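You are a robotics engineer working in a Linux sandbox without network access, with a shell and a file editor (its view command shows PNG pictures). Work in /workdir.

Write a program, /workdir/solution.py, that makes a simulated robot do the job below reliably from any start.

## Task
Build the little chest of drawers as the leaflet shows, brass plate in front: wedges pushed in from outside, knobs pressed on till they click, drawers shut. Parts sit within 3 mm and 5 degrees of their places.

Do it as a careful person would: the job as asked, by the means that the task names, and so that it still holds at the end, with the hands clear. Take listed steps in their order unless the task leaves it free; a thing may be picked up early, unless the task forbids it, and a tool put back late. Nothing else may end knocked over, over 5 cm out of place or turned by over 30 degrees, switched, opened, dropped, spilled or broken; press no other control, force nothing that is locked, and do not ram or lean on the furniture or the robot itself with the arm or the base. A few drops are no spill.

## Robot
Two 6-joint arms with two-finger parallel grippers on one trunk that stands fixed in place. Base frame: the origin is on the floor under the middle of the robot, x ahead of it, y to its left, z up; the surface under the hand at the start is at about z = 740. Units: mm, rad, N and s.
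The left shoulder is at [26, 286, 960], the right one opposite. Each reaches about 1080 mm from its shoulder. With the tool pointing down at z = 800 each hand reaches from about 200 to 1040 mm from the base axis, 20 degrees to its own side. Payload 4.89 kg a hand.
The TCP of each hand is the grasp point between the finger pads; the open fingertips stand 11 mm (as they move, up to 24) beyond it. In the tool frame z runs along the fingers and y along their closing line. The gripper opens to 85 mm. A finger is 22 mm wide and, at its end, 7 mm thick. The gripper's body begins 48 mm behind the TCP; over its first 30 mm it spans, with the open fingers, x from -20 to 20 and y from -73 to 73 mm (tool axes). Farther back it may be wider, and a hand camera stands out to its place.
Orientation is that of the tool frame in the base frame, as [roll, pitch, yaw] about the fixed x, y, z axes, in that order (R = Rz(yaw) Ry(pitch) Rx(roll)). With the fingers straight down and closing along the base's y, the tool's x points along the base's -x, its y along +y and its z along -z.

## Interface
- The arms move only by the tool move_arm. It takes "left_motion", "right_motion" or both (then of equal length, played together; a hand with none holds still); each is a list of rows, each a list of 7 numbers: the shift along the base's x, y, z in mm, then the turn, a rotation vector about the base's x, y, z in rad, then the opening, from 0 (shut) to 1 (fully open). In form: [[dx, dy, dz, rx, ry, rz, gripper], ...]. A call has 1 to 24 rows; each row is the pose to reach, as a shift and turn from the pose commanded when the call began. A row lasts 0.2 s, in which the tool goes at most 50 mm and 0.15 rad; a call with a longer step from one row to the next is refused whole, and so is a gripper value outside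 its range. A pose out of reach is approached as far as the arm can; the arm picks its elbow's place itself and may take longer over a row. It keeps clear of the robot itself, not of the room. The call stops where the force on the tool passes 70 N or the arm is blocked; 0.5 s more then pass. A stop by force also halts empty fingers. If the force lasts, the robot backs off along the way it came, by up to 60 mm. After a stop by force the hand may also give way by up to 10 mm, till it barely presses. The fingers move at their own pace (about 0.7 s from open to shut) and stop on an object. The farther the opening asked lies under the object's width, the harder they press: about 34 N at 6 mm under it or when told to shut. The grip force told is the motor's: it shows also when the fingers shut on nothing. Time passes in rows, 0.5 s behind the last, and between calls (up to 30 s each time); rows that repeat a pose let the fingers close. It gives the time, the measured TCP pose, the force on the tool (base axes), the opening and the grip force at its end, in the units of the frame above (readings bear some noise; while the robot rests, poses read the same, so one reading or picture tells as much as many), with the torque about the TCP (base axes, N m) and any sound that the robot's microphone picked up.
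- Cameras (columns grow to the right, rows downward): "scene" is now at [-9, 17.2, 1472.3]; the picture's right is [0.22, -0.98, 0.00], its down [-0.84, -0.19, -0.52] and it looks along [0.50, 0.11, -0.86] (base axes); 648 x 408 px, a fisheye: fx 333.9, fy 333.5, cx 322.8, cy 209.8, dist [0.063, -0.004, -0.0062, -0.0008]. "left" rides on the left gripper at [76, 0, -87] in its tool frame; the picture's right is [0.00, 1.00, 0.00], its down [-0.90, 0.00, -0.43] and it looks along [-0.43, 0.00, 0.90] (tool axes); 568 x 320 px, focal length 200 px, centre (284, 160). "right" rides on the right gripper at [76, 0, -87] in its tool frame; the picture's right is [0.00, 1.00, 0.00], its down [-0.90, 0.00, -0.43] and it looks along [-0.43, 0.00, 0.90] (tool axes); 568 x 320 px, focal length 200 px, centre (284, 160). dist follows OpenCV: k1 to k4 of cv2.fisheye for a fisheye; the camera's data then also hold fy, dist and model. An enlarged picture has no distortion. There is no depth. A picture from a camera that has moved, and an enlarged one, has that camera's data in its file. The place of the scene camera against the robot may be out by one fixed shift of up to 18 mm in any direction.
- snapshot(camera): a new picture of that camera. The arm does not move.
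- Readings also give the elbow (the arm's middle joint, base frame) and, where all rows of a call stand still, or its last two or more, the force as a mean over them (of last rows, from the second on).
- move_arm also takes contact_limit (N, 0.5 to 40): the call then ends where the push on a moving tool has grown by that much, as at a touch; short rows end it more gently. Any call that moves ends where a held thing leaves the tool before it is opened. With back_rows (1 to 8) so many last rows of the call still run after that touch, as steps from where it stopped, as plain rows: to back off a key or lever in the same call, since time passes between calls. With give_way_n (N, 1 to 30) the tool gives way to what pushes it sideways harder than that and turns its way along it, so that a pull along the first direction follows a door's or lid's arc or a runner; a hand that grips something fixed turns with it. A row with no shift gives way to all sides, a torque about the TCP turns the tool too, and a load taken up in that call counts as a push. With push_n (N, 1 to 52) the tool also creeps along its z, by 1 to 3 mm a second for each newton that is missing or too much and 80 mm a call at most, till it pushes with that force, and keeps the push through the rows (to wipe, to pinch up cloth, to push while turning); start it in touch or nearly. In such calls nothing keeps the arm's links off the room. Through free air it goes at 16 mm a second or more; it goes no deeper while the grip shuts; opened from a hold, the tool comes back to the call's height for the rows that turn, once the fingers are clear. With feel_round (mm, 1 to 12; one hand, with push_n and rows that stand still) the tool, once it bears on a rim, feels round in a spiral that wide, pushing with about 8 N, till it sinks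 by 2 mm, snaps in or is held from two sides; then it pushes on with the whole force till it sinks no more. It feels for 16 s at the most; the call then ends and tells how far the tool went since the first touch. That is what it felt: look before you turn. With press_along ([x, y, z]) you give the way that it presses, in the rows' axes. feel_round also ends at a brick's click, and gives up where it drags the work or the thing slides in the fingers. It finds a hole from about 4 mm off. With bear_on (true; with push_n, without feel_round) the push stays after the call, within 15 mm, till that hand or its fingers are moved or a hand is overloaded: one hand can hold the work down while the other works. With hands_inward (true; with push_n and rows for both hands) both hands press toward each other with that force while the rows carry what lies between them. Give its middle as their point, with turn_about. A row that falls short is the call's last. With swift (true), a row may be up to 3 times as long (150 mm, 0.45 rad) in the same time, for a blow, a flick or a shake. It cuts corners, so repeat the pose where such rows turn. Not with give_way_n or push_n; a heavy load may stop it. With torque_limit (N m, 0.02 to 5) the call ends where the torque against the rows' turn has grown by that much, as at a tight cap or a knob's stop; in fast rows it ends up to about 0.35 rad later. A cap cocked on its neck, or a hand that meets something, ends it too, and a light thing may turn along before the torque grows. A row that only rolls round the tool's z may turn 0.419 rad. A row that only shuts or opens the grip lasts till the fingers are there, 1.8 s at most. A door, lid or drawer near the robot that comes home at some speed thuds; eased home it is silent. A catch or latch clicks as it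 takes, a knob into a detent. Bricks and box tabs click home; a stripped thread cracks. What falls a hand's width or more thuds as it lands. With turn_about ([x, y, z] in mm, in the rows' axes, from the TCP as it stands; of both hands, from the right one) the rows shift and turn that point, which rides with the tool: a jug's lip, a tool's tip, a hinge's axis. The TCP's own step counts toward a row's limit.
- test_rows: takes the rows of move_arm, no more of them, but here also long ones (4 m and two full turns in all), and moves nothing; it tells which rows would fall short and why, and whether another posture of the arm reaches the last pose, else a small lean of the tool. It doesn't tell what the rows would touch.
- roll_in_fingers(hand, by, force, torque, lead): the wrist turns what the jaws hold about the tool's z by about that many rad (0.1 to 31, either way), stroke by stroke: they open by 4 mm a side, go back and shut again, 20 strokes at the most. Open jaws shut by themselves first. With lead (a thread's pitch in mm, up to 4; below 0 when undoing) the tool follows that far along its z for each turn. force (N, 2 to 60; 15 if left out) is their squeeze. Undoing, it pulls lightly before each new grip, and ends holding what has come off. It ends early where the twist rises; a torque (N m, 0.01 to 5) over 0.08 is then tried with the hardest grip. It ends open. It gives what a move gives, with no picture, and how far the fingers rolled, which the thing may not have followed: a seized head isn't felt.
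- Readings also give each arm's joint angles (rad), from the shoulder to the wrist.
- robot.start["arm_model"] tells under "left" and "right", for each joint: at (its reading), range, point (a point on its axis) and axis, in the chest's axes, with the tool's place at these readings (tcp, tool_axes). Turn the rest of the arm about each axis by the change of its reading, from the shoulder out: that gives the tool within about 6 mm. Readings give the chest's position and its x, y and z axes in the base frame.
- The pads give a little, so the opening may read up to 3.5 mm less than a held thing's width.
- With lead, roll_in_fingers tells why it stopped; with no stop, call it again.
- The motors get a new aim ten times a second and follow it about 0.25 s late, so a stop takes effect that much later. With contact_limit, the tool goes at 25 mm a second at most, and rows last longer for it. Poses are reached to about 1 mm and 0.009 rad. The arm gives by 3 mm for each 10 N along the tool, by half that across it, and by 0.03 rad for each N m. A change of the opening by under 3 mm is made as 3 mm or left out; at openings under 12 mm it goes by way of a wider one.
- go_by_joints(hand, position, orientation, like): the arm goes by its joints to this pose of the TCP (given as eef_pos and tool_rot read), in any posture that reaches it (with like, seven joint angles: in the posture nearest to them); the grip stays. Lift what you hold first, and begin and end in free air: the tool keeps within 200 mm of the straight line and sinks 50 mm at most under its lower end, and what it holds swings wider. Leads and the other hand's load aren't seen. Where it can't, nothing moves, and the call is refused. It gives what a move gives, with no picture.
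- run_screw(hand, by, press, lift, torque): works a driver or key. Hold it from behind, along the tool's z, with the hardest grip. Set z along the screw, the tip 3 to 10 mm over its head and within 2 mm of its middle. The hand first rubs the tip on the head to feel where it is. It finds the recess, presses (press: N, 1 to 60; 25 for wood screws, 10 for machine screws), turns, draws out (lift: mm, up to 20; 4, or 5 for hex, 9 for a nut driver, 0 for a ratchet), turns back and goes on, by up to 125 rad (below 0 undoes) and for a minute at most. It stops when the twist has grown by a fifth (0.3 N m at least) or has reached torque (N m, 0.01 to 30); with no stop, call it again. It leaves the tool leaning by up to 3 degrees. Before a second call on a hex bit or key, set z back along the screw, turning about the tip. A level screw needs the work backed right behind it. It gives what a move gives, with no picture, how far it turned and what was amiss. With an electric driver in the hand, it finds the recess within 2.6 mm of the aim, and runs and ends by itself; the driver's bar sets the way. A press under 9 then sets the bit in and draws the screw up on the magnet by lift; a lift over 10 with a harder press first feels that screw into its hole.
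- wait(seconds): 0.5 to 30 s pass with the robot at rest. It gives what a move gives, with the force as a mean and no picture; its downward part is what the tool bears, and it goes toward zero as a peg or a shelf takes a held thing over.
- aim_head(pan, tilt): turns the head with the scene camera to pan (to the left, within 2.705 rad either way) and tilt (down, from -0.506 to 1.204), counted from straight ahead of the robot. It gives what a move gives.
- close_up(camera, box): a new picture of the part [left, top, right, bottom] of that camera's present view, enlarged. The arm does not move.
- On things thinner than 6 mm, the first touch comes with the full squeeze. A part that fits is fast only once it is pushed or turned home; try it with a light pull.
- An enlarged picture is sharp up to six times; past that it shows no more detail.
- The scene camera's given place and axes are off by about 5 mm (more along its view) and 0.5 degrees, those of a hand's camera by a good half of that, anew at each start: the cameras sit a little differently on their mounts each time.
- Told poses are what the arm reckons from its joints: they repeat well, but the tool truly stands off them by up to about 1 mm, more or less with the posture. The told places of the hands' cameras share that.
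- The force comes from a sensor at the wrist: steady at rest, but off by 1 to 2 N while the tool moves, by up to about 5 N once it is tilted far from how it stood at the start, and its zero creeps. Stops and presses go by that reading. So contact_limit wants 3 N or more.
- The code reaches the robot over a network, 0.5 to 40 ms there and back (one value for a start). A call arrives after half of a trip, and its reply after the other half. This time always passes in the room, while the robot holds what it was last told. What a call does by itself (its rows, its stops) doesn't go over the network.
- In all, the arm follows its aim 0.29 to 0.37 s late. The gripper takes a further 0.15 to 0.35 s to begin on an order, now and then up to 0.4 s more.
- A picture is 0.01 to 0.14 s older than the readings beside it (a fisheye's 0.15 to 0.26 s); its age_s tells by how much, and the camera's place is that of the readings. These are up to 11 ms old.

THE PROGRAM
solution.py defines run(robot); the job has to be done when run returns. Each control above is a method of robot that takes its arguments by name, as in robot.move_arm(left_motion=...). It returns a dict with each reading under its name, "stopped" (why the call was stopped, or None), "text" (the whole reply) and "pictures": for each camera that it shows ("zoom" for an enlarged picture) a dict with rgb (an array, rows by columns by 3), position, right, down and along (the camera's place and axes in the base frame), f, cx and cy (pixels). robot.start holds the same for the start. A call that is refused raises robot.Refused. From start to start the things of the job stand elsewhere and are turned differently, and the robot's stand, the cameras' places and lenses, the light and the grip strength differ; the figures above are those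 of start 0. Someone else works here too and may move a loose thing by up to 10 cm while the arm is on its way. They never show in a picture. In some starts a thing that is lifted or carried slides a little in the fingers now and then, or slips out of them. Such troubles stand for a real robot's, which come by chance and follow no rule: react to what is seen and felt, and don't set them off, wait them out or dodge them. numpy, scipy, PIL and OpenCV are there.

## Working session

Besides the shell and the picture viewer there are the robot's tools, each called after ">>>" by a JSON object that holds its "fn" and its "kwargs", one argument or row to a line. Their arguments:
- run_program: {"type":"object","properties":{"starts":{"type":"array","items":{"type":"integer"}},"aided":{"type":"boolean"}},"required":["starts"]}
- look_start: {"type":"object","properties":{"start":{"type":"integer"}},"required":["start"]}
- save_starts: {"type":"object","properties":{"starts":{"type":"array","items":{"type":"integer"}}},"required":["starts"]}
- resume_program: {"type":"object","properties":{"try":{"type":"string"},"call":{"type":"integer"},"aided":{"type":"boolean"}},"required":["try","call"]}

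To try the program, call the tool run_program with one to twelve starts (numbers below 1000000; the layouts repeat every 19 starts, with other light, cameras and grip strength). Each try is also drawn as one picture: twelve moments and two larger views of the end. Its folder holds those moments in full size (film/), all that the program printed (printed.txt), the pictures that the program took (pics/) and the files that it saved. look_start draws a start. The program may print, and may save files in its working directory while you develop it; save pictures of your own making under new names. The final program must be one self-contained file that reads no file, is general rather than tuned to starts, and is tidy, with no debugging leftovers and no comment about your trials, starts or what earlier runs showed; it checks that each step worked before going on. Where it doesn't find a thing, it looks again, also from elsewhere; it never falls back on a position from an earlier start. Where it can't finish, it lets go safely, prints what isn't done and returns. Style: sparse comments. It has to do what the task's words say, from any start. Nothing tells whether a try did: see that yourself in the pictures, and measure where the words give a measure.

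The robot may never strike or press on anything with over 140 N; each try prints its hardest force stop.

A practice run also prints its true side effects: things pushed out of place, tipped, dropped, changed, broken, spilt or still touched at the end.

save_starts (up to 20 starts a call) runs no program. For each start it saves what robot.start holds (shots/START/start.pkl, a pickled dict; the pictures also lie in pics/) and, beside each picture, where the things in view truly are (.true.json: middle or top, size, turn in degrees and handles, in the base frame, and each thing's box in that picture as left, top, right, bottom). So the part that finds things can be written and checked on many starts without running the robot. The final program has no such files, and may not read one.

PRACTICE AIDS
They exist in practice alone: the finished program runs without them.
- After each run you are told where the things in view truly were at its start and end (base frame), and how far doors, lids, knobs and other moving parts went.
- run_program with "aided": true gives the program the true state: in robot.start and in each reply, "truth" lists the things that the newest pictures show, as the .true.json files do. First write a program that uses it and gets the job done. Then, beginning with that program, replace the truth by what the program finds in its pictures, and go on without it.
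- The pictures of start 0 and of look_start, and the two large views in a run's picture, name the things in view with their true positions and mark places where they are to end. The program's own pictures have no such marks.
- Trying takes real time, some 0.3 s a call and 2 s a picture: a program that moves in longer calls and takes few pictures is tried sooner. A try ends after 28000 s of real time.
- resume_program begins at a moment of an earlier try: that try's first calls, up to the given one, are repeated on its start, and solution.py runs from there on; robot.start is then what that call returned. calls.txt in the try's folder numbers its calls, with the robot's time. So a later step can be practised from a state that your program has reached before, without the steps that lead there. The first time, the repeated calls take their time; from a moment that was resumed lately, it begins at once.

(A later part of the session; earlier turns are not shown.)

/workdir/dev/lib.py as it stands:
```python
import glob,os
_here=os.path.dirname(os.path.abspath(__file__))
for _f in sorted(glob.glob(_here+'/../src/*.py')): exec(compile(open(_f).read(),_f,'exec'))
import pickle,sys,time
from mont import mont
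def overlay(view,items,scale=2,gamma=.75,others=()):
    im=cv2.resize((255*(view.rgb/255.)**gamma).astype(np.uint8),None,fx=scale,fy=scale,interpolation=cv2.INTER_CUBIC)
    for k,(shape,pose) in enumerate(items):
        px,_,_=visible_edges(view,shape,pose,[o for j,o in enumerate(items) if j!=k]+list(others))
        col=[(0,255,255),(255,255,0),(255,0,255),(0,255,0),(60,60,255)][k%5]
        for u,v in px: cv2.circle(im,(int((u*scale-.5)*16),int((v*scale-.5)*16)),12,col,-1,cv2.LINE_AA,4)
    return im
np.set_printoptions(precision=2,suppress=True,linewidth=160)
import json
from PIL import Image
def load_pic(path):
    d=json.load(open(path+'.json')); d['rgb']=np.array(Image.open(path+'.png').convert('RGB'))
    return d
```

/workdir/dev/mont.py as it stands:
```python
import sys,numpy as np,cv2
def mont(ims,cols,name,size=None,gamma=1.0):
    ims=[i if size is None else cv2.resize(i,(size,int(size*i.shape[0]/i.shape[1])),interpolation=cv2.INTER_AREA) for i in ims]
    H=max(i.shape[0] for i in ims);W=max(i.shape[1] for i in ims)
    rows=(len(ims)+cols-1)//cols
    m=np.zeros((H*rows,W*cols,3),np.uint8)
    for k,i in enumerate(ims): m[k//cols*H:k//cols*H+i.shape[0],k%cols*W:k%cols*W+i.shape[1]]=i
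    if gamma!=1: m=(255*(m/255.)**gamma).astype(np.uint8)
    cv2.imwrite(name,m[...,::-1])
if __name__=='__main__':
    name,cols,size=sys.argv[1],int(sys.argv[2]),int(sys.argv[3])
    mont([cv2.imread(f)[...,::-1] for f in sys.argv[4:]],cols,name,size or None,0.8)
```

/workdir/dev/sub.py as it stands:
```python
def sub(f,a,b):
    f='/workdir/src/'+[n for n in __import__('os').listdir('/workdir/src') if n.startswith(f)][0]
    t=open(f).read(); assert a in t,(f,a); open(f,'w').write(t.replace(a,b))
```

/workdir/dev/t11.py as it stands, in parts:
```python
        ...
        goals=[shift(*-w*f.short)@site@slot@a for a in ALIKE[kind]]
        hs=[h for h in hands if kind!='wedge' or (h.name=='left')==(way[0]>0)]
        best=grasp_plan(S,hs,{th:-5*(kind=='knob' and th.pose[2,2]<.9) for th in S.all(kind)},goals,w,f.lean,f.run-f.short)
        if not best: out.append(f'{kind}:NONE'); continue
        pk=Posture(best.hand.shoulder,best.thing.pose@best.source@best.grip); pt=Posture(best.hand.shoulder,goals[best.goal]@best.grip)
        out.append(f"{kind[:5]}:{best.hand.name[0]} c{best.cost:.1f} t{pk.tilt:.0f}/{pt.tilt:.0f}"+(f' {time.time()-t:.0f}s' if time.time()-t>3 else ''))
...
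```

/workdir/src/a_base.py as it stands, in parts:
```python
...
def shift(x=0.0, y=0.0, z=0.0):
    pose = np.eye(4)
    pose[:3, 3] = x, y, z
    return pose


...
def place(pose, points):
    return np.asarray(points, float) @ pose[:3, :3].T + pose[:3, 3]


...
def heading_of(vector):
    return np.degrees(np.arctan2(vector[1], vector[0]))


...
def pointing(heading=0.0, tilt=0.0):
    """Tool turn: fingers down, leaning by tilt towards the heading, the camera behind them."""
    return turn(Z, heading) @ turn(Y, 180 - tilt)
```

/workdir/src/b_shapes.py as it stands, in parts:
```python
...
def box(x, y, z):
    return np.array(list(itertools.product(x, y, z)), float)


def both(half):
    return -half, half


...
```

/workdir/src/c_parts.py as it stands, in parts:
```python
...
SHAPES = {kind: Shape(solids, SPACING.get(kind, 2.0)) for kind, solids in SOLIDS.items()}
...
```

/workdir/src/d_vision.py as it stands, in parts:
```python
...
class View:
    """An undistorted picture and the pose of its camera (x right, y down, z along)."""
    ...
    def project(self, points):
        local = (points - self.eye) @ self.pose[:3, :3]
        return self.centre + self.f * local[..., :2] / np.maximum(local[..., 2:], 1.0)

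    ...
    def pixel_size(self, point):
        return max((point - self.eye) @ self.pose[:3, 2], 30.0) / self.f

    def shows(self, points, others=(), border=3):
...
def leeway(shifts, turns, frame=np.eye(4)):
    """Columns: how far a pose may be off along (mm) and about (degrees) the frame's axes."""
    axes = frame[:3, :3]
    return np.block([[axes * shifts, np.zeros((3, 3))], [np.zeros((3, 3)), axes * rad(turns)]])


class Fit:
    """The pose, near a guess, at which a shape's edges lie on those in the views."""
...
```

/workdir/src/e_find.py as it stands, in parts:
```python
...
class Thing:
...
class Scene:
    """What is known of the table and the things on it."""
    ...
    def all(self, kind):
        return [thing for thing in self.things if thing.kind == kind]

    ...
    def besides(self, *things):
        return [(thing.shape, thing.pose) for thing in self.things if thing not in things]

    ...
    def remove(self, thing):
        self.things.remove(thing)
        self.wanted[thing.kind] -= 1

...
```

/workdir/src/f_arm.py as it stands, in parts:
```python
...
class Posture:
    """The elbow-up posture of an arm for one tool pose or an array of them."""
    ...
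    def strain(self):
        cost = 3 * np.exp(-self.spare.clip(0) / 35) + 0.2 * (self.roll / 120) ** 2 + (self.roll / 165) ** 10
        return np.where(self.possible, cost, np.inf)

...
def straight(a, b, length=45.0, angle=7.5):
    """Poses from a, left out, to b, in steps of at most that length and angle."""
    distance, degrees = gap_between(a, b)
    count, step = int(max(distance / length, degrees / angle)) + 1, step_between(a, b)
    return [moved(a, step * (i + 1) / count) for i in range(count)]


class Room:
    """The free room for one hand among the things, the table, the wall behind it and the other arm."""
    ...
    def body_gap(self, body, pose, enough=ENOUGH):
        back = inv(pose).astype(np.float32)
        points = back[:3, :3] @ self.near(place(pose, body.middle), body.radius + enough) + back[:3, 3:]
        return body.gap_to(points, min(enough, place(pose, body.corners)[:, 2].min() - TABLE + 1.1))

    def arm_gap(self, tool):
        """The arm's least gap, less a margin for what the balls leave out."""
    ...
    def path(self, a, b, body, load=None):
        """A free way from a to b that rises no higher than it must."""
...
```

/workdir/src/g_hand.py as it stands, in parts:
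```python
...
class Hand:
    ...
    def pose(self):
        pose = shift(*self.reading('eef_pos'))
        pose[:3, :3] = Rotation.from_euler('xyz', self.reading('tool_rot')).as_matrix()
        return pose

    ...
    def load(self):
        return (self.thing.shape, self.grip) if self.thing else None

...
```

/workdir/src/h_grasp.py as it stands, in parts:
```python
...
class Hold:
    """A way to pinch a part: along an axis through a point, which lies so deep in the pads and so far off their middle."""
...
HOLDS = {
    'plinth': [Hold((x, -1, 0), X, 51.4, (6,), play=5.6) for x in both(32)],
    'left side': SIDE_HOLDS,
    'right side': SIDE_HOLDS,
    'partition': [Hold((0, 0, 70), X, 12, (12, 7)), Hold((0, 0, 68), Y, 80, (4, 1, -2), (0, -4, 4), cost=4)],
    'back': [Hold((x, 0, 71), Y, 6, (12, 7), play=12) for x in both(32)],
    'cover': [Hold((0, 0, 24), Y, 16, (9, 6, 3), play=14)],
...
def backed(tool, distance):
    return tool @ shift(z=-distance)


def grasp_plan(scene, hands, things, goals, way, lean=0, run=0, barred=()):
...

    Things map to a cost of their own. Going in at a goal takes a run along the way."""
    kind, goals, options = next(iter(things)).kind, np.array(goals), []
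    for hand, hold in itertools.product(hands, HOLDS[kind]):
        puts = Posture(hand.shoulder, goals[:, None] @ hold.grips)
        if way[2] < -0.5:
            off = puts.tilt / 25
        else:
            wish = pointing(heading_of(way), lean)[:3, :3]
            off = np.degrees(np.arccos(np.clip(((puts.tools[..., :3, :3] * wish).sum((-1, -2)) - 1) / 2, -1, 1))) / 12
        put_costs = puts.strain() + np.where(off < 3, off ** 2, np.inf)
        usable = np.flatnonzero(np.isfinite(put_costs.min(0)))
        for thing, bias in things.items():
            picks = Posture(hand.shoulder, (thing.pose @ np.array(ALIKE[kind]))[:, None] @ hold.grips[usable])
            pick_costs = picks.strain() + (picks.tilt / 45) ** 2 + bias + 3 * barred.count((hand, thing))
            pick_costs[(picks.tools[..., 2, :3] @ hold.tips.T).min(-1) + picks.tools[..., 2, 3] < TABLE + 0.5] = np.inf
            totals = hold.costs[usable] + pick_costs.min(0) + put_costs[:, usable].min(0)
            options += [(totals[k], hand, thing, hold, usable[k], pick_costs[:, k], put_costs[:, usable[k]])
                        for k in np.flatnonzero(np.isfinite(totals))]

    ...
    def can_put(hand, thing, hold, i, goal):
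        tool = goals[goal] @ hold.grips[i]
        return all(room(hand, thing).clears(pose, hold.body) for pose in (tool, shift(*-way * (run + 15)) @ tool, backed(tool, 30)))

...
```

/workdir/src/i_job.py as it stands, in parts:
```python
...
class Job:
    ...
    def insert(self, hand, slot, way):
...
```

View /workdir/pics/m.png

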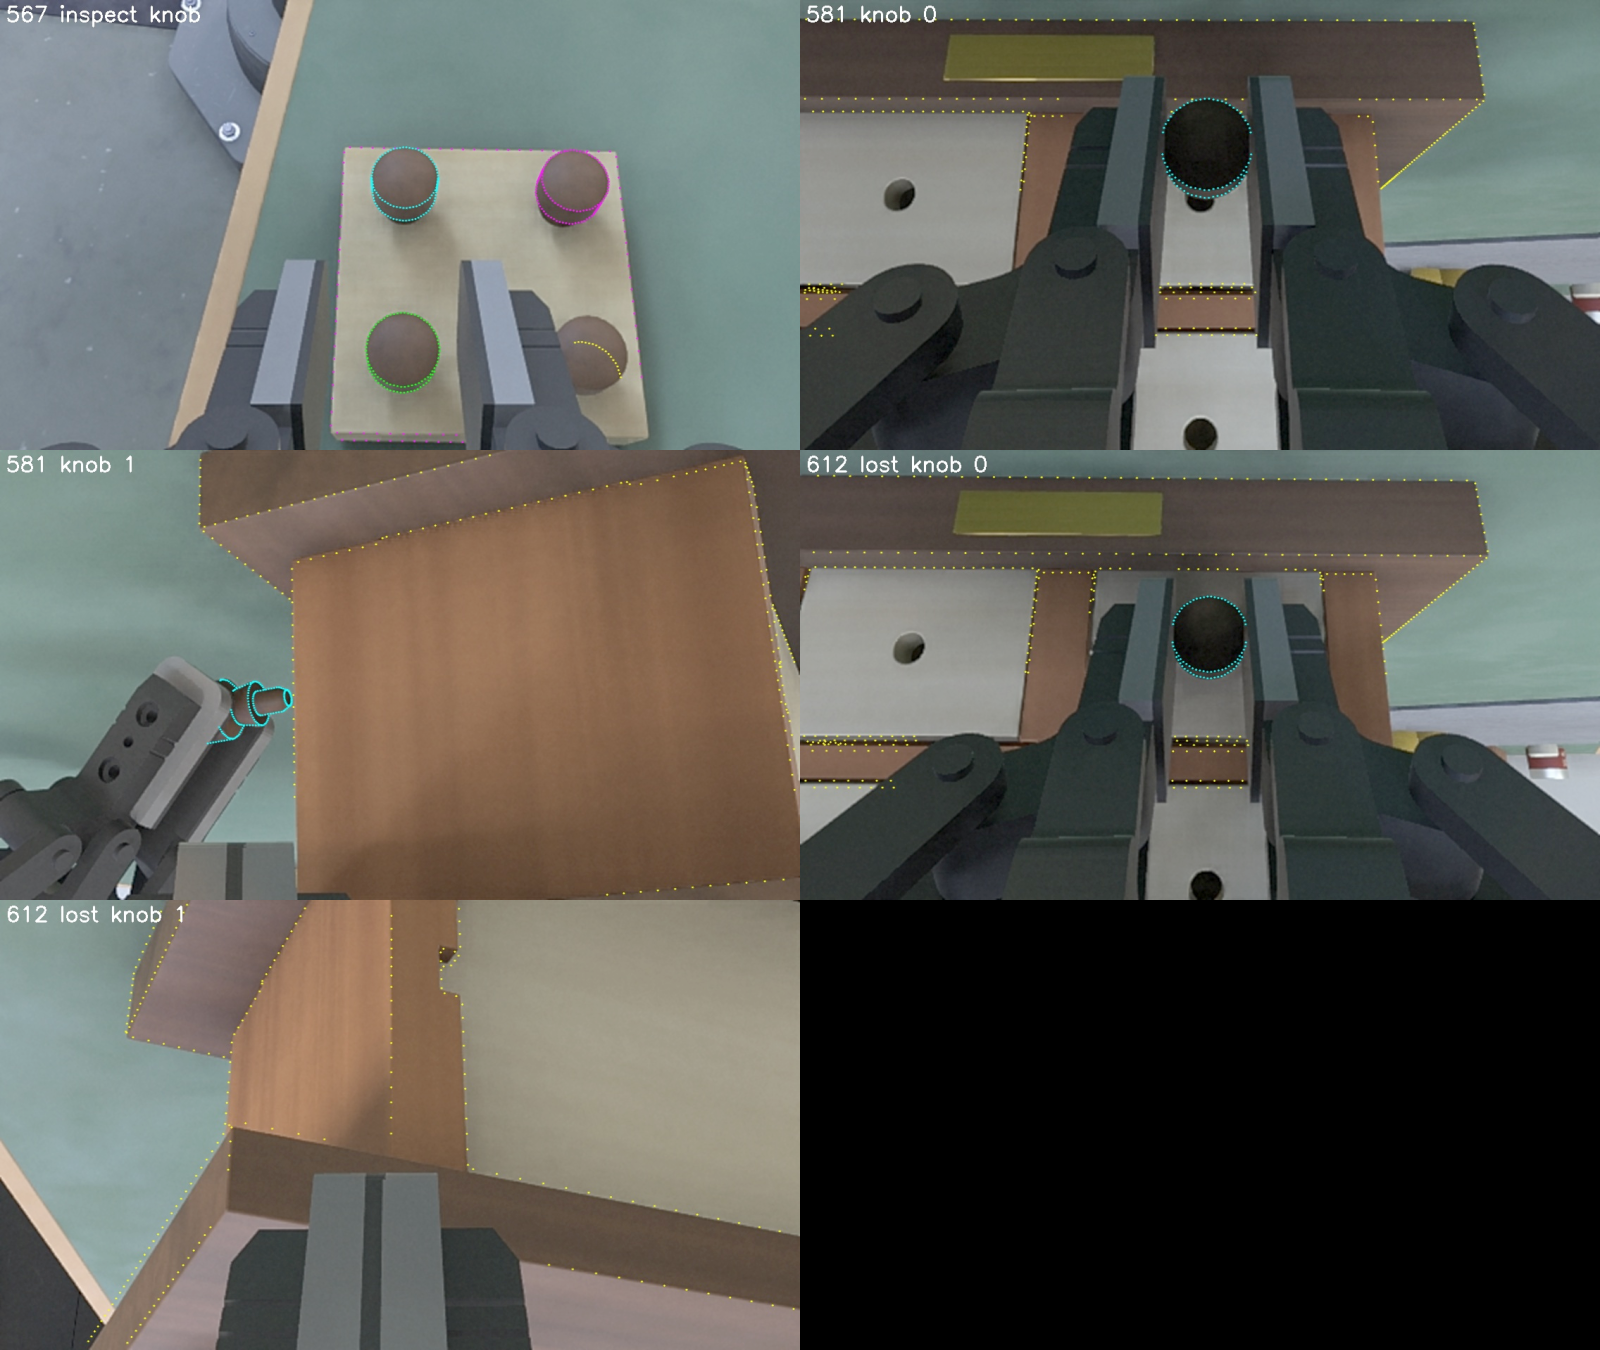

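```bash
cd /workdir && grep -n "== call" runs/016_start13/printed.txt; sed -n '/== call 562/,$p' runs/016_start13/printed.txt | grep -v TRUE | head -20; python3 - <<'EOF'
import sys
sys.path.insert(0,'dev')
from sub import sub
sub('h_', """            wish = pointing(heading_of(way), lean)[:3, :3]
            off = np.degrees(np.arccos(np.clip(((puts.tools[..., :3, :3] * wish).sum((-1, -2)) - 1) / 2, -1, 1))) / 12
        put_costs = puts.strain() + np.where(off < 3, off ** 2, np.inf)
""", """            off = np.degrees(np.arccos(np.clip(puts.tools[..., :3, 2] @ pointing(heading_of(way), lean)[:3, 2], -1, 1))) / 12
        camera_ahead = puts.tools[..., :3, 0] @ (way * (1, 1, 0)) > 0.1
        put_costs = puts.strain() + np.where(off < 3, off ** 2, np.inf) + (1 + lean / 8) * camera_ahead
""")
sub('h_', "for pose in (tool, shift(*-way * (run + 15)) @ tool, backed(tool, 30)))", "for pose in (tool, backed(tool, 30), *straight(tool, shift(*-way * (run + 15)) @ tool, 20)))")
sub('h_', "'back': [Hold((x, 0, 71), Y, 6, (12, 7), play=12) for x in both(32)],", "'back': [Hold((x, 0, 71), Y, 6, (12, 7, 3), play=10, cost=0.02 * abs(abs(x) - 32)) for x in (*both(22), *both(32), *both(43))],")
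t=open('dev/t11.py').read().replace('best.source','best.alike').replace("hs=[h for h in hands if kind!='wedge' or (h.name=='left')==(way[0]>0)]","hs=hands")
open('dev/t11.py','w').write(t)
EOF
python3 dev/t11.py 2 3 4 6 7 > /tmp/a.txt & python3 dev/t11.py 10 12 14 16 17 > /tmp/b.txt; wait; cat /tmp/a.txt /tmp/b.txt
```

```text
1:== call 217 clock 355.8 real 1: wedge
50:== call 280 clock 442.1 real 134: wedge
103:== call 345 clock 534.5 real 277: shelf
130:== call 379 clock 590.5 real 346: shelf
157:== call 416 clock 650.2 real 432: drawer
183:== call 451 clock 709.5 real 546: drawer
209:== call 488 clock 773.2 real 666: drawer
235:== call 525 clock 835.5 real 780: drawer
261:== call 562 clock 897.9 real 903: knob
== call 562 clock 897.9 real 903: knob
take knob right 1.35 [ 489.68 -263.97  757.75]
  inspect knob 0.8 133 [-3.45  5.53  0.07  0.02  0.02  0.  ]
  at grasp [ 0.09 -0.43 -0.15] [-1.3  1.1 -0.5]
  width 14.9 [-0.7  1.3 -0.9]
  watch 20 [  0.13 260.    45.   310.     1.26   0.73]
   unsure knob 0 80 0.14
  measure [0.72, 0.67, 0.77] [189, 255, 187] [ 0.2  0.  -0.6 -0.2  0.5  0. ] [ 1.2 -0.4 -0.1] [-0.   0.7  1. ]
  steady [ 0.47 -0.66 -1.41] [-7.7  2.6 33.1] 0.0
  entry [ 0.19 -0.07  0.43]
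   probe [ 0.02 -6.17 -0.08] [ 0.32  0.   -0.1 ] [-3.74 -4.91 32.82]
   probe [-0.11 -4.34  0.12] [ 0.06  0.51 -0.  ] [-3.37 -4.72 32.42]
   probe [-0.08 -2.66  0.32] [ 1.74 -0.15 -0.51] [-3.37 -4.72 32.52]
   probe [-0.28 -1.34 -0.18] [ 2.15 -0.82  0.29] [-3.18 -4.47 32.31]
   probe [-0.09  0.18  0.42] [ 2.28 -0.44 -0.31] [-3.78 -4.69 32.42]
   probe [0.   1.1  0.12] [ 2.66 -2.14  0.69] [-3.43 -4.28 32.31]
   probe [0.   1.42 0.11] [ 2.92 -4.23  0.9 ] [-3.37 -3.77 32.21]
   probe [-0.25  1.6  -0.18] [ 2.58 -6.54  1.1 ] [-3.15 -3.11 32.11]
  HEARD heard: snap
   probe [-0.04  2.9   0.21] [ 4.89 -8.46 -0.41] [-3.34 -2.73 31.71]
2 site [716. 248.] -78.0 4.4 []
   plint:l c1.2 t0/0 | left :l c1.3 t15/15 | right:l c0.2 t5/5 | parti:l c0.5 t5/5 | back:l c0.9 t5/5 | cover:l c0.1 t0/0 | wedge:l c1.7 t15/15 | wedge:l c2.2 t0/0 | shelf:l c0.5 t10/10 | shelf:l c0.5 t10/10 | drawe:l c0.2 t20/20 | drawe:l c0.2 t20/20 | drawe:l c0.2 t20/20 | drawe:l c0.2 t20/20 | knob:l c1.5 t50/40 | knob:r c1.4 t45/45 | knob:l c1.6 t50/40 | knob:r c1.4 t45/45
3 site [668. 224.] -85.0 5.5 []
   plint:l c0.0 t0/0 | left :l c0.6 t10/10 | right:l c0.2 t5/5 | parti:l c0.3 t5/5 | back:l c2.4 t15/15 | cover:l c0.1 t0/0 | wedge:l c0.3 t15/15 | wedge:NONE | shelf:l c0.5 t10/10 | shelf:l c0.5 t10/10 | drawe:l c0.2 t20/20 | drawe:l c0.2 t20/20 | drawe:l c0.2 t20/20 | drawe:l c0.2 t20/20 | knob:r c1.4 t50/40 | knob:r c1.4 t45/45 | knob:r c1.4 t50/40 | knob:r c1.4 t45/45
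4 site [680. -40.] -138.0 5.3 ['drawer']
   plint:r c0.3 t0/0 | left :l c0.3 t5/5 | right:l c0.1 t0/0 | parti:l c0.2 t0/0 | back:l c0.4 t5/5 | cover:l c0.1 t0/0 | wedge:l c4.9 t10/10 5s | wedge:NONE | shelf:l c0.5 t10/10 | shelf:r c0.6 t10/10 | drawe:l c0.2 t20/20 | drawe:l c0.2 t20/20 | drawe:l c0.2 t20/20 | drawer:NONE | knob:l c1.5 t50/40 4s | knob:r c1.3 t50/40 6s | knob:l c1.5 t45/45 | knob:NONE
6 site [692.  20.] -70.0 4.8 []
   plint:r c0.1 t0/0 | left :l c1.2 t15/15 | right:l c0.7 t10/10 | parti:l c0.8 t15/15 | back:r c6.3 t40/40 | cover:l c0.1 t0/0 | wedge:r c0.7 t15/15 | wedge:r c0.7 t15/15 | shelf:r c0.5 t10/10 | shelf:l c0.5 t10/10 | drawe:r c0.2 t20/20 | drawe:l c0.2 t20/20 | drawe:l c0.2 t20/20 | drawe:l c0.2 t20/20 | knob:r c1.3 t50/40 | knob:r c1.4 t45/45 | knob:r c1.4 t50/40 | knob:r c1.4 t45/45
7 site [644.  20.] -107.0 5.7 []
   plint:r c0.0 t0/0 | left :l c0.2 t5/5 | right:r c0.3 t5/5 | parti:l c0.2 t5/5 | back:r c1.4 t15/15 | cover:l c0.2 t0/0 | wedge:r c1.2 t10/10 | wedge:r c1.0 t5/5 | shelf:l c0.5 t10/10 | shelf:r c0.5 t10/10 | drawe:l c0.2 t20/20 | drawe:l c0.2 t20/20 | drawe:l c0.2 t20/20 | drawer:NONE | knob:r c1.4 t50/40 | knob:r c1.3 t50/40 | knob:r c1.4 t50/40 | knob:r c1.4 t45/45
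10 site [668. 104.] -77.0 5.5 []
   plint:l c0.4 t0/0 | left :l c0.4 t10/10 | right:l c0.3 t5/5 | parti:l c0.3 t5/5 | back:NONE | cover:l c0.1 t0/0 | wedge:l c0.5 t15/15 | wedge:r c0.3 t15/15 | shelf:l c0.5 t10/10 | shelf:r c0.5 t10/10 | drawe:l c0.2 t20/20 | drawe:l c0.2 t20/20 | drawe:l c0.2 t20/20 | drawe:l c0.2 t20/20 | knob:l c-3.0 t16/30 | knob:r c1.4 t45/45 | knob:r c1.3 t50/40 | knob:r c1.4 t45/45
12 site [728. -40.] -137.0 5.8 []
   plint:r c0.1 t0/0 | left :l c2.0 t20/20 | right:l c0.7 t10/10 | parti:l c1.1 t15/15 | back:r c5.9 t40/40 | cover:r c0.2 t5/5 | wedge:r c3.4 t0/0 | wedge:r c3.3 t5/5 | shelf:l c0.6 t10/10 | shelf:r c0.7 t10/10 | drawe:l c0.2 t20/20 | drawe:l c0.2 t20/20 | drawe:l c0.2 t20/20 | drawe:l c0.2 t20/20 | knob:l c-3.5 t21/35 | knob:r c1.5 t45/45 | knob:r c1.5 t50/40 | knob:r c1.5 t45/45
14 site [500.  56.] -94.0 2.6 []
   plint:r c0.1 t0/0 | left :l c0.0 t0/0 | right:l c0.0 t0/0 | parti:l c0.0 t0/0 | back:l c0.2 t0/0 | cover:r c0.1 t0/0 | wedge:l c0.3 t15/15 | wedge:l c4.9 t10/10 4s | shelf:l c0.5 t10/10 | shelf:l c0.7 t10/10 | drawe:l c0.2 t20/20 | drawe:l c0.4 t15/15 | drawe:l c0.8 t10/10 | drawe:l c2.4 t10/10 | knob:r c1.4 t50/40 5s | knob:r c1.4 t45/45 5s | knob:NONE | knob:NONE
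16 site [704. 140.] -70.0 4.9 []
   plint:l c0.0 t0/0 | left :l c1.7 t20/20 | right:l c0.4 t5/5 | parti:l c0.8 t10/10 | back:l c2.1 t15/15 | cover:l c0.1 t0/0 | wedge:l c0.4 t10/10 | wedge:l c1.8 t5/5 | shelf:l c0.5 t10/10 | shelf:l c0.5 t10/10 | drawe:l c0.2 t20/20 | drawe:l c0.2 t20/20 | drawe:l c0.2 t20/20 | drawe:l c0.2 t20/20 | knob:r c1.4 t50/40 | knob:r c1.4 t45/45 | knob:r c1.4 t50/40 | knob:NONE
17 site [752.  44.] -123.0 5.2 []
   plint:l c0.2 t0/0 | left :l c0.8 t10/10 | right:l c0.4 t10/10 | parti:l c0.5 t10/10 | back:NONE | cover:l c0.2 t0/0 | wedge:l c0.7 t15/15 | wedge:r c0.9 t15/15 | shelf:l c0.6 t10/10 | shelf:r c0.5 t10/10 | drawe:l c0.2 t20/20 | drawe:l c0.2 t20/20 | drawe:l c0.2 t20/20 | drawe:l c1.1 t30/30 | knob:l c1.5 t50/40 | knob:r c1.5 t45/45 | knob:l c1.5 t50/40 | knob:r c1.5 t45/45
```

View /workdir/pics/sites.png

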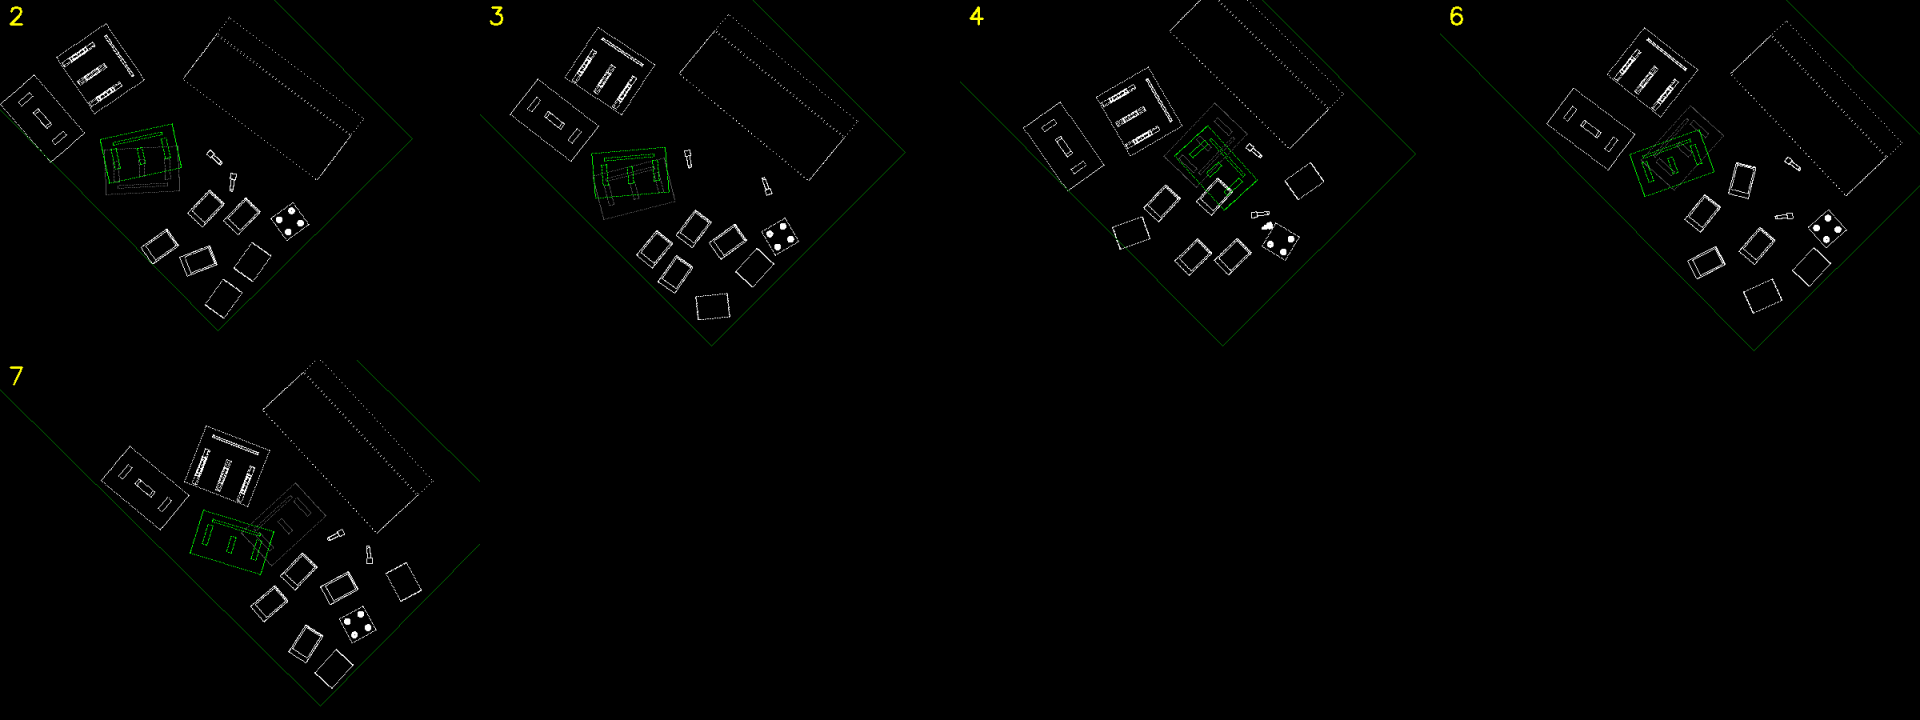

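```bash
cd /workdir && cat > dev/t15.py <<'EOF'
from lib import *
import lib
lib.NOTES=False
class H: pass
hands=[]
for n,sd in (('left',1),('right',-1)):
    h=H(); h.name=n; h.shoulder=np.array([60,420*sd,960.]); hands.append(h)
for s in map(int,sys.argv[1:]):
    table,things,off=pickle.load(open(f'data/scene{s}.pkl','rb'))
    S=Scene(); S.table=table; S.things=[Thing(k,shift(*off)@p) for k,p in things]
    for k in ('left side','right side','partition'): S.things.remove(S.all(k)[0])
    b=S.all('back')[0]; print(s,b.pose[:3,3],heading_of(b.pose[:3,0]), 'leaflet', S.all('leaflet')[0].pose[:3,3])
    for h in hands:
        R=Room(h,S.table,S.besides())
        for hold in HOLDS['back'][4:]:
            P=Posture(h.shoulder,b.pose@hold.grips)
            ok=np.flatnonzero(P.tilt<66)
            rows=[(round(float(P.tilt[i])),round(float(P.spare[i])),round(float(P.roll[i])),round(float(R.body_gap(hold.body,P.tools[i]))),round(float(max(R.arm_gap(P.tools[i]),-99)))) for i in ok if i%3==0 and P.spare[i]>-15]
            print(' ',h.name,hold.grips[0][0,3].round(),rows[:14])
EOF
python3 dev/t15.py 10 17 6 12; python3 -c "
import pickle
for s in (0,10,13,17):
    st=pickle.load(open(f'/workdir/shots/{s}/start.pkl','rb')); print(st['chest position'], st['arm_model']['left']['point'][0], st['arm_model']['left']['range'])"
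```

```text
10 [958.22 164.17 748.11] -112.53181323027019 leaflet [839.5  -94.62 742.54]
  left -43.0 [(10, -14, 105, 2, -99), (15, -11, 104, 2, -99), (20, -8, 103, 2, -99), (25, -6, 102, 2, -99), (30, -5, 101, 2, -99), (35, -4, 100, 2, -99), (40, -3, 100, 2, -99), (45, -3, 99, 0, -99), (50, -3, 99, -1, -99), (55, -3, 98, -5, -99), (60, -5, 98, -8, -99), (65, -6, 98, -11, -99), (10, -14, -75, 2, -99), (15, -11, -76, 2, -99)]
  left 43.0 [(5, -13, 104, 2, -99), (0, -11, 102, 2, -99), (5, -9, 101, 2, -99), (10, -8, 100, 2, -99), (15, -7, 99, 2, -99), (20, -7, 97, 2, -99), (25, -6, 96, 2, -99), (30, -7, 95, 2, -99), (35, -7, 94, 2, -99), (40, -8, 93, 2, -99), (45, -9, 92, 2, -99), (50, -10, 90, 2, -99), (55, -12, 89, 2, -99), (60, -14, 87, 2, -99)]
  right -43.0 []
  right 43.0 [(35, -4, 136, 2, -99), (40, 6, 137, 2, -99), (45, 15, 139, 2, -23), (50, 21, 141, 2, -37), (55, 25, 143, 2, -56), (60, 25, 146, 2, -44), (65, 22, 150, 2, -52), (35, -4, -44, 2, -99), (40, 6, -43, 2, -99), (45, 15, -41, 2, -23), (50, 21, -39, 2, -37), (55, 25, -37, 2, -56), (60, 25, -34, 2, -44), (65, 22, -30, 2, -52)]
17 [985.94 181.86 748.28] -117.21910305555839 leaflet [887.29 -98.27 743.2 ]
  left -43.0 [(40, -13, 108, 2, -99), (45, -11, 108, 0, -99), (50, -10, 108, -1, -99), (55, -11, 109, -5, -99), (60, -12, 110, -8, -99), (65, -15, 112, -11, -99), (40, -13, -72, 2, -99), (45, -11, -72, 0, -99), (50, -10, -72, -1, -99), (55, -11, -71, -5, -99), (60, -12, -70, -8, -99), (65, -15, -68, -11, -99)]
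  left 43.0 [(20, -14, 104, 2, -99), (25, -12, 103, 2, -99), (30, -10, 102, 2, -99), (35, -9, 102, 2, -99), (40, -7, 101, 2, -99), (45, -7, 101, 2, -99), (50, -7, 100, 2, -99), (55, -8, 100, 2, -99), (60, -9, 100, 2, -99), (65, -11, 100, 2, -99), (20, -14, -76, 2, -99), (25, -12, -77, 2, -99), (30, -10, -78, 2, -99), (35, -9, -78, 2, -99)]
  right -43.0 []
  right 43.0 [(45, -9, 145, 2, -99), (50, -3, 147, 2, -99), (55, 1, 149, 2, -99), (60, 1, 152, 2, -99), (65, -2, 155, 2, -99), (45, -9, -35, 2, -99), (50, -3, -33, 2, -99), (55, 1, -31, 2, -99), (60, 1, -28, 2, -99), (65, -2, -25, 2, -99)]
6 [963.91  33.3  750.29] -128.4468121503462 leaflet [ 762.66 -270.25  743.6 ]
  left -43.0 []
  left 43.0 []
  right -43.0 [(35, -5, 149, 2, -99), (40, 7, 150, 2, -99), (45, 16, 152, 0, 11), (50, 23, 153, -1, 0), (55, 27, 156, -5, -19), (60, 28, 158, -8, -31), (65, 26, 161, -11, -40), (35, -5, -31, 2, -99), (40, 7, -30, 2, -99), (45, 16, -28, 0, 11), (50, 23, -27, -1, 0), (55, 27, -24, -5, -19), (60, 28, -22, -8, -31), (65, 26, -19, -11, -40)]
  right 43.0 [(10, -13, 145, 2, -99), (15, 6, 145, 2, -99), (20, 25, 145, 2, 61), (25, 42, 145, 2, 53), (30, 58, 145, 2, 42), (35, 72, 146, 2, 31), (40, 84, 147, 2, 23), (45, 93, 148, 2, 11), (50, 100, 150, 2, 1), (55, 104, 152, 2, -17), (60, 104, 155, 2, -35), (65, 102, 158, 2, -51), (10, -13, -35, 2, -99), (15, 6, -35, 2, -99)]
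12 [966.39  35.29 748.57] -142.88650393587127 leaflet [ 787.89 -249.48  738.79]
  left -43.0 [(40, -12, 129, 2, -99), (45, -8, 130, 0, -99), (50, -6, 132, -1, -99), (55, -6, 134, -5, -99), (60, -9, 138, -8, -99), (40, -12, -51, 2, -99), (45, -8, -50, 0, -99), (50, -6, -48, -1, -99), (55, -6, -46, -5, -99), (60, -9, -42, -8, -99)]
  left 43.0 [(15, -15, 123, 2, -99), (20, -6, 123, 2, -99), (25, 2, 123, 2, -99), (30, 10, 123, 2, -99), (35, 16, 123, 2, 128), (40, 21, 124, 2, 125), (45, 24, 125, 2, 122), (50, 26, 126, 2, 110), (55, 25, 128, 2, 89), (60, 23, 131, 2, 62), (65, 17, 135, 2, 34), (15, -15, -57, 2, -99), (20, -6, -57, 2, -99), (25, 2, -57, 2, -99)]
  right -43.0 [(35, -3, 163, 2, -99), (40, 10, 164, 2, -99), (45, 20, 165, 0, 34), (50, 27, 166, -1, 22), (55, 32, 167, -5, 14), (60, 34, 169, -8, -99), (65, 33, 170, -11, -99), (35, -3, -17, 2, -99), (40, 10, -16, 2, -99), (45, 20, -15, 0, 34), (50, 27, -14, -1, 22), (55, 32, -13, -5, 14), (60, 34, -11, -8, 2), (65, 33, -10, -11, -13)]
  right 43.0 [(10, -9, 161, 2, -99), (15, 12, 160, 2, 90), (20, 32, 160, 2, 87), (25, 51, 161, 2, 79), (30, 68, 161, 2, 73), (35, 82, 162, 2, 69), (40, 95, 162, 2, 59), (45, 105, 163, 2, 50), (50, 113, 164, 2, 36), (55, 117, 166, 2, 26), (60, 119, 167, 2, 12), (65, 117, 169, 2, -99), (10, -9, -19, 2, -99), (15, 12, -20, 2, 90)]
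[-0.0, 0.1, 959.8] [60.0, 420.0, 0.0] [[-2.96706, 2.96706], [-1.65806, 1.95477], [0.0, 0.0], [0.03491, 2.86234], [-1.15192, 4.76475], [-2.96706, 2.96706], [-3.05433, 3.05433]]
[0.1, 0.1, 960.0] [60.0, 420.0, 0.0] [[-2.96706, 2.96706], [-1.65806, 1.95477], [0.0, 0.0], [0.03491, 2.86234], [-1.15192, 4.76475], [-2.96706, 2.96706], [-3.05433, 3.05433]]
[0.0, -0.1, 960.0] [60.0, 420.0, 0.0] [[-2.96706, 2.96706], [-1.65806, 1.95477], [0.0, 0.0], [0.03491, 2.86234], [-1.15192, 4.76475], [-2.96706, 2.96706], [-3.05433, 3.05433]]
[-0.2, -0.1, 960.0] [60.0, 420.0, 0.0] [[-2.96706, 2.96706], [-1.65806, 1.95477], [0.0, 0.0], [0.03491, 2.86234], [-1.15192, 4.76475], [-2.96706, 2.96706], [-3.05433, 3.05433]]
```

```bash
cd /workdir && ls runs/012_start13/seen runs/012_start13/pics | tr '\n' ' '; cat dev/ortho.py; cat dev/mont.py
```

```text
runs/012_start13/pics: 000_left.json 000_left.png 000_right.json 000_right.png 000_scene.json 000_scene.png 006_zoom.json 006_zoom.png 007_zoom.json 007_zoom.png 008_zoom.json 008_zoom.png 009_zoom.json 009_zoom.png 013_zoom.json 013_zoom.png 017_zoom.json 017_zoom.png 021_zoom.json 021_zoom.png 025_zoom.json 025_zoom.png 032_zoom.json 032_zoom.png 036_zoom.json 036_zoom.png 040_zoom.json 040_zoom.png 044_zoom.json 044_zoom.png 052_zoom.json 052_zoom.png 070_zoom.json 070_zoom.png 074_zoom.json 074_zoom.png 089_zoom.json 089_zoom.png 090_zoom.json 090_zoom.png 098_zoom.json 098_zoom.png 099_zoom.json 099_zoom.png 102_zoom.json 102_zoom.png 103_zoom.json 103_zoom.png 111_zoom.json 111_zoom.png 112_zoom.json 112_zoom.png 116_zoom.json 116_zoom.png 117_zoom.json 117_zoom.png 123_zoom.json 123_zoom.png 137_zoom.json 137_zoom.png 138_zoom.json 138_zoom.png 146_zoom.json 146_zoom.png 147_zoom.json 147_zoom.png 151_zoom.json 151_zoom.png 152_zoom.json 152_zoom.png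 158_zoom.json 158_zoom.png 172_zoom.json 172_zoom.png 173_zoom.json 173_zoom.png 180_zoom.json 180_zoom.png 181_zoom.json 181_zoom.png 186_zoom.json 186_zoom.png 187_zoom.json 187_zoom.png 192_zoom.json 192_zoom.png 204_zoom.json 204_zoom.png 205_zoom.json 205_zoom.png 214_zoom.json 214_zoom.png 215_zoom.json 215_zoom.png 219_zoom.json 219_zoom.png 220_zoom.json 220_zoom.png 227_zoom.json 227_zoom.png 241_zoom.json 241_zoom.png 242_zoom.json 242_zoom.png  runs/012_start13/seen: 0008_overview.jpg 0011_calibrate.jpg 0014_calibrate.jpg 0017_calibrate.jpg 0020_calibrate.jpg 0025_calibrate.jpg 0028_calibrate.jpg 0031_calibrate.jpg 0034_calibrate.jpg 0040_inspect_plinth.jpg 0054_inspect_plinth.jpg 0057_inspect_left_side.jpg 0070_left_side_own.jpg 0070_left_side_second.jpg 0078_left_side_own.jpg 0078_left_side_second.jpg 0082_left_side_own.jpg 0082_left_side_second.jpg 0090_left_side_own.jpg 0090_left_side_second.jpg 0095_left_side_own.jpg 0095_left_side_second.jpg 0100_inspect_right_side.jpg 0113_right_side_own.jpg 0113_right_side_second.jpg 0121_right_side_own.jpg 0121_right_side_second.jpg 0126_right_side_own.jpg 0126_right_side_second.jpg 0131_inspect_partition.jpg 0144_partition_own.jpg 0144_partition_second.jpg 0152_partition_own.jpg 0152_partition_second.jpg 0157_partition_own.jpg 0157_partition_second.jpg 0162_inspect_back.jpg 0173_back_own.jpg 0173_back_second.jpg 0182_back_own.jpg 0182_back_second.jpg 0187_back_own.jpg 0187_back_second.jpg 0193_inspect_cover.jpg 0207_lost_plinth0.jpg import numpy as np,cv2,pickle
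from mini import *
def K(p): return np.array([p['right'],p['down'],p['along']]),np.array(p['position'])
def proj(p,P):
    A,c=K(p); q=(P-c)@A.T
    return np.stack([p['cx']+p['f']*q[...,0]/q[...,2],p['cy']+p['f']*q[...,1]/q[...,2]],-1)
def ortho(p,o,ex,ey,xr,yr,s=4,grid=10,gamma=.7):
    xs=np.arange(xr[0],xr[1],1/s); ys=np.arange(yr[1],yr[0],-1/s)
    P=np.array(o)+xs[None,:,None]*np.array(ex)+ys[:,None,None]*np.array(ey)
    uv=proj(p,P).astype(np.float32)-.5
    im=cv2.remap(p['rgb'],uv[...,0],uv[...,1],cv2.INTER_CUBIC)
    im=(255*(im/255.)**gamma).astype(np.uint8)
    for x in range(int(np.ceil(xr[0]/grid))*grid,xr[1],grid):
        for y in range(int(np.ceil(yr[0]/grid))*grid,yr[1],grid):
            cv2.circle(im,(int((x-xr[0])*s),int((yr[1]-y)*s)),1 if x and y else 2,(0,255,255),-1)
    return im
import sys,numpy as np,cv2
def mont(ims,cols,name,size=None,gamma=1.0):
    ims=[i if size is None else cv2.resize(i,(size,int(size*i.shape[0]/i.shape[1])),interpolation=cv2.INTER_AREA) for i in ims]
    H=max(i.shape[0] for i in ims);W=max(i.shape[1] for i in ims)
    rows=(len(ims)+cols-1)//cols
    m=np.zeros((H*rows,W*cols,3),np.uint8)
    for k,i in enumerate(ims): m[k//cols*H:k//cols*H+i.shape[0],k%cols*W:k%cols*W+i.shape[1]]=i
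    if gamma!=1: m=(255*(m/255.)**gamma).astype(np.uint8)
    cv2.imwrite(name,m[...,::-1])
if __name__=='__main__':
    name,cols,size=sys.argv[1],int(sys.argv[2]),int(sys.argv[3])
    mont([cv2.imread(f)[...,::-1] for f in sys.argv[4:]],cols,name,size or None,0.8)
```

```bash
cd /workdir && cat > dev/t16.py <<'EOF'
from lib import *
ims=[]
for run,stn,pics in (('016_start13',280,None),):
    st=pickle.load(open(f'runs/{run}/state{stn}.pkl','rb'))
    rack=[p for k,p in st['things'] if k=='rack'][0]
    cands=[]
    for f in sorted(glob.glob('runs/013_start13/pics/*zoom.png'))+sorted(glob.glob(f'runs/{run}/pics/*zoom.png')):
        if int(f.split('/')[-1][:3])<185: continue
        v=View(load_pic(f[:-4]))
        pts=place(rack,box((-66,0,66),(-25,25),(0,)))
        n=v.shows(pts).sum()
        if n>=4: cands.append((n,-v.pixel_size(rack[:3,3]),f))
    for n,ps,f in sorted(cands,reverse=True)[:4]:
        v=View(load_pic(f[:-4]))
        fit=Fit([v],SHAPES['rack'],rack,leeway((8,8,8),(.5,.5,2)))
        print(f,n,ps,fit.match)
        s=5; xs=np.arange(-95,95,1/s); ys=np.arange(108,-58,-1/s)
        P=place(fit.pose,np.stack(np.broadcast_arrays(xs[None],ys[:,None],0),-1))
        uv=(v.project(P)-.5).astype(np.float32)
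        im=cv2.remap(v.rgb,uv[...,0],uv[...,1],cv2.INTER_CUBIC)
        for x in range(-90,95,10):
            for y in range(-50,105,10): cv2.circle(im,(int((x+95)*s),int((108-y)*s)),1+(x==0 or y==0),(255,0,0),-1)
        ims.append(im)
mont(ims,2,'pics/m.png',gamma=.8)
EOF
python3 dev/t16.py
```

```text
runs/016_start13/pics/391_zoom.png 6 -0.44511848803732634 0.13688623584776488
runs/016_start13/pics/637_zoom.png 6 -0.6992700218395408 0.12197772446776446
runs/016_start13/pics/426_zoom.png 6 -0.7058955339493361 0.1694929052546628
runs/016_start13/pics/465_zoom.png 6 -0.7072591522095552 0.2878537765840632
```

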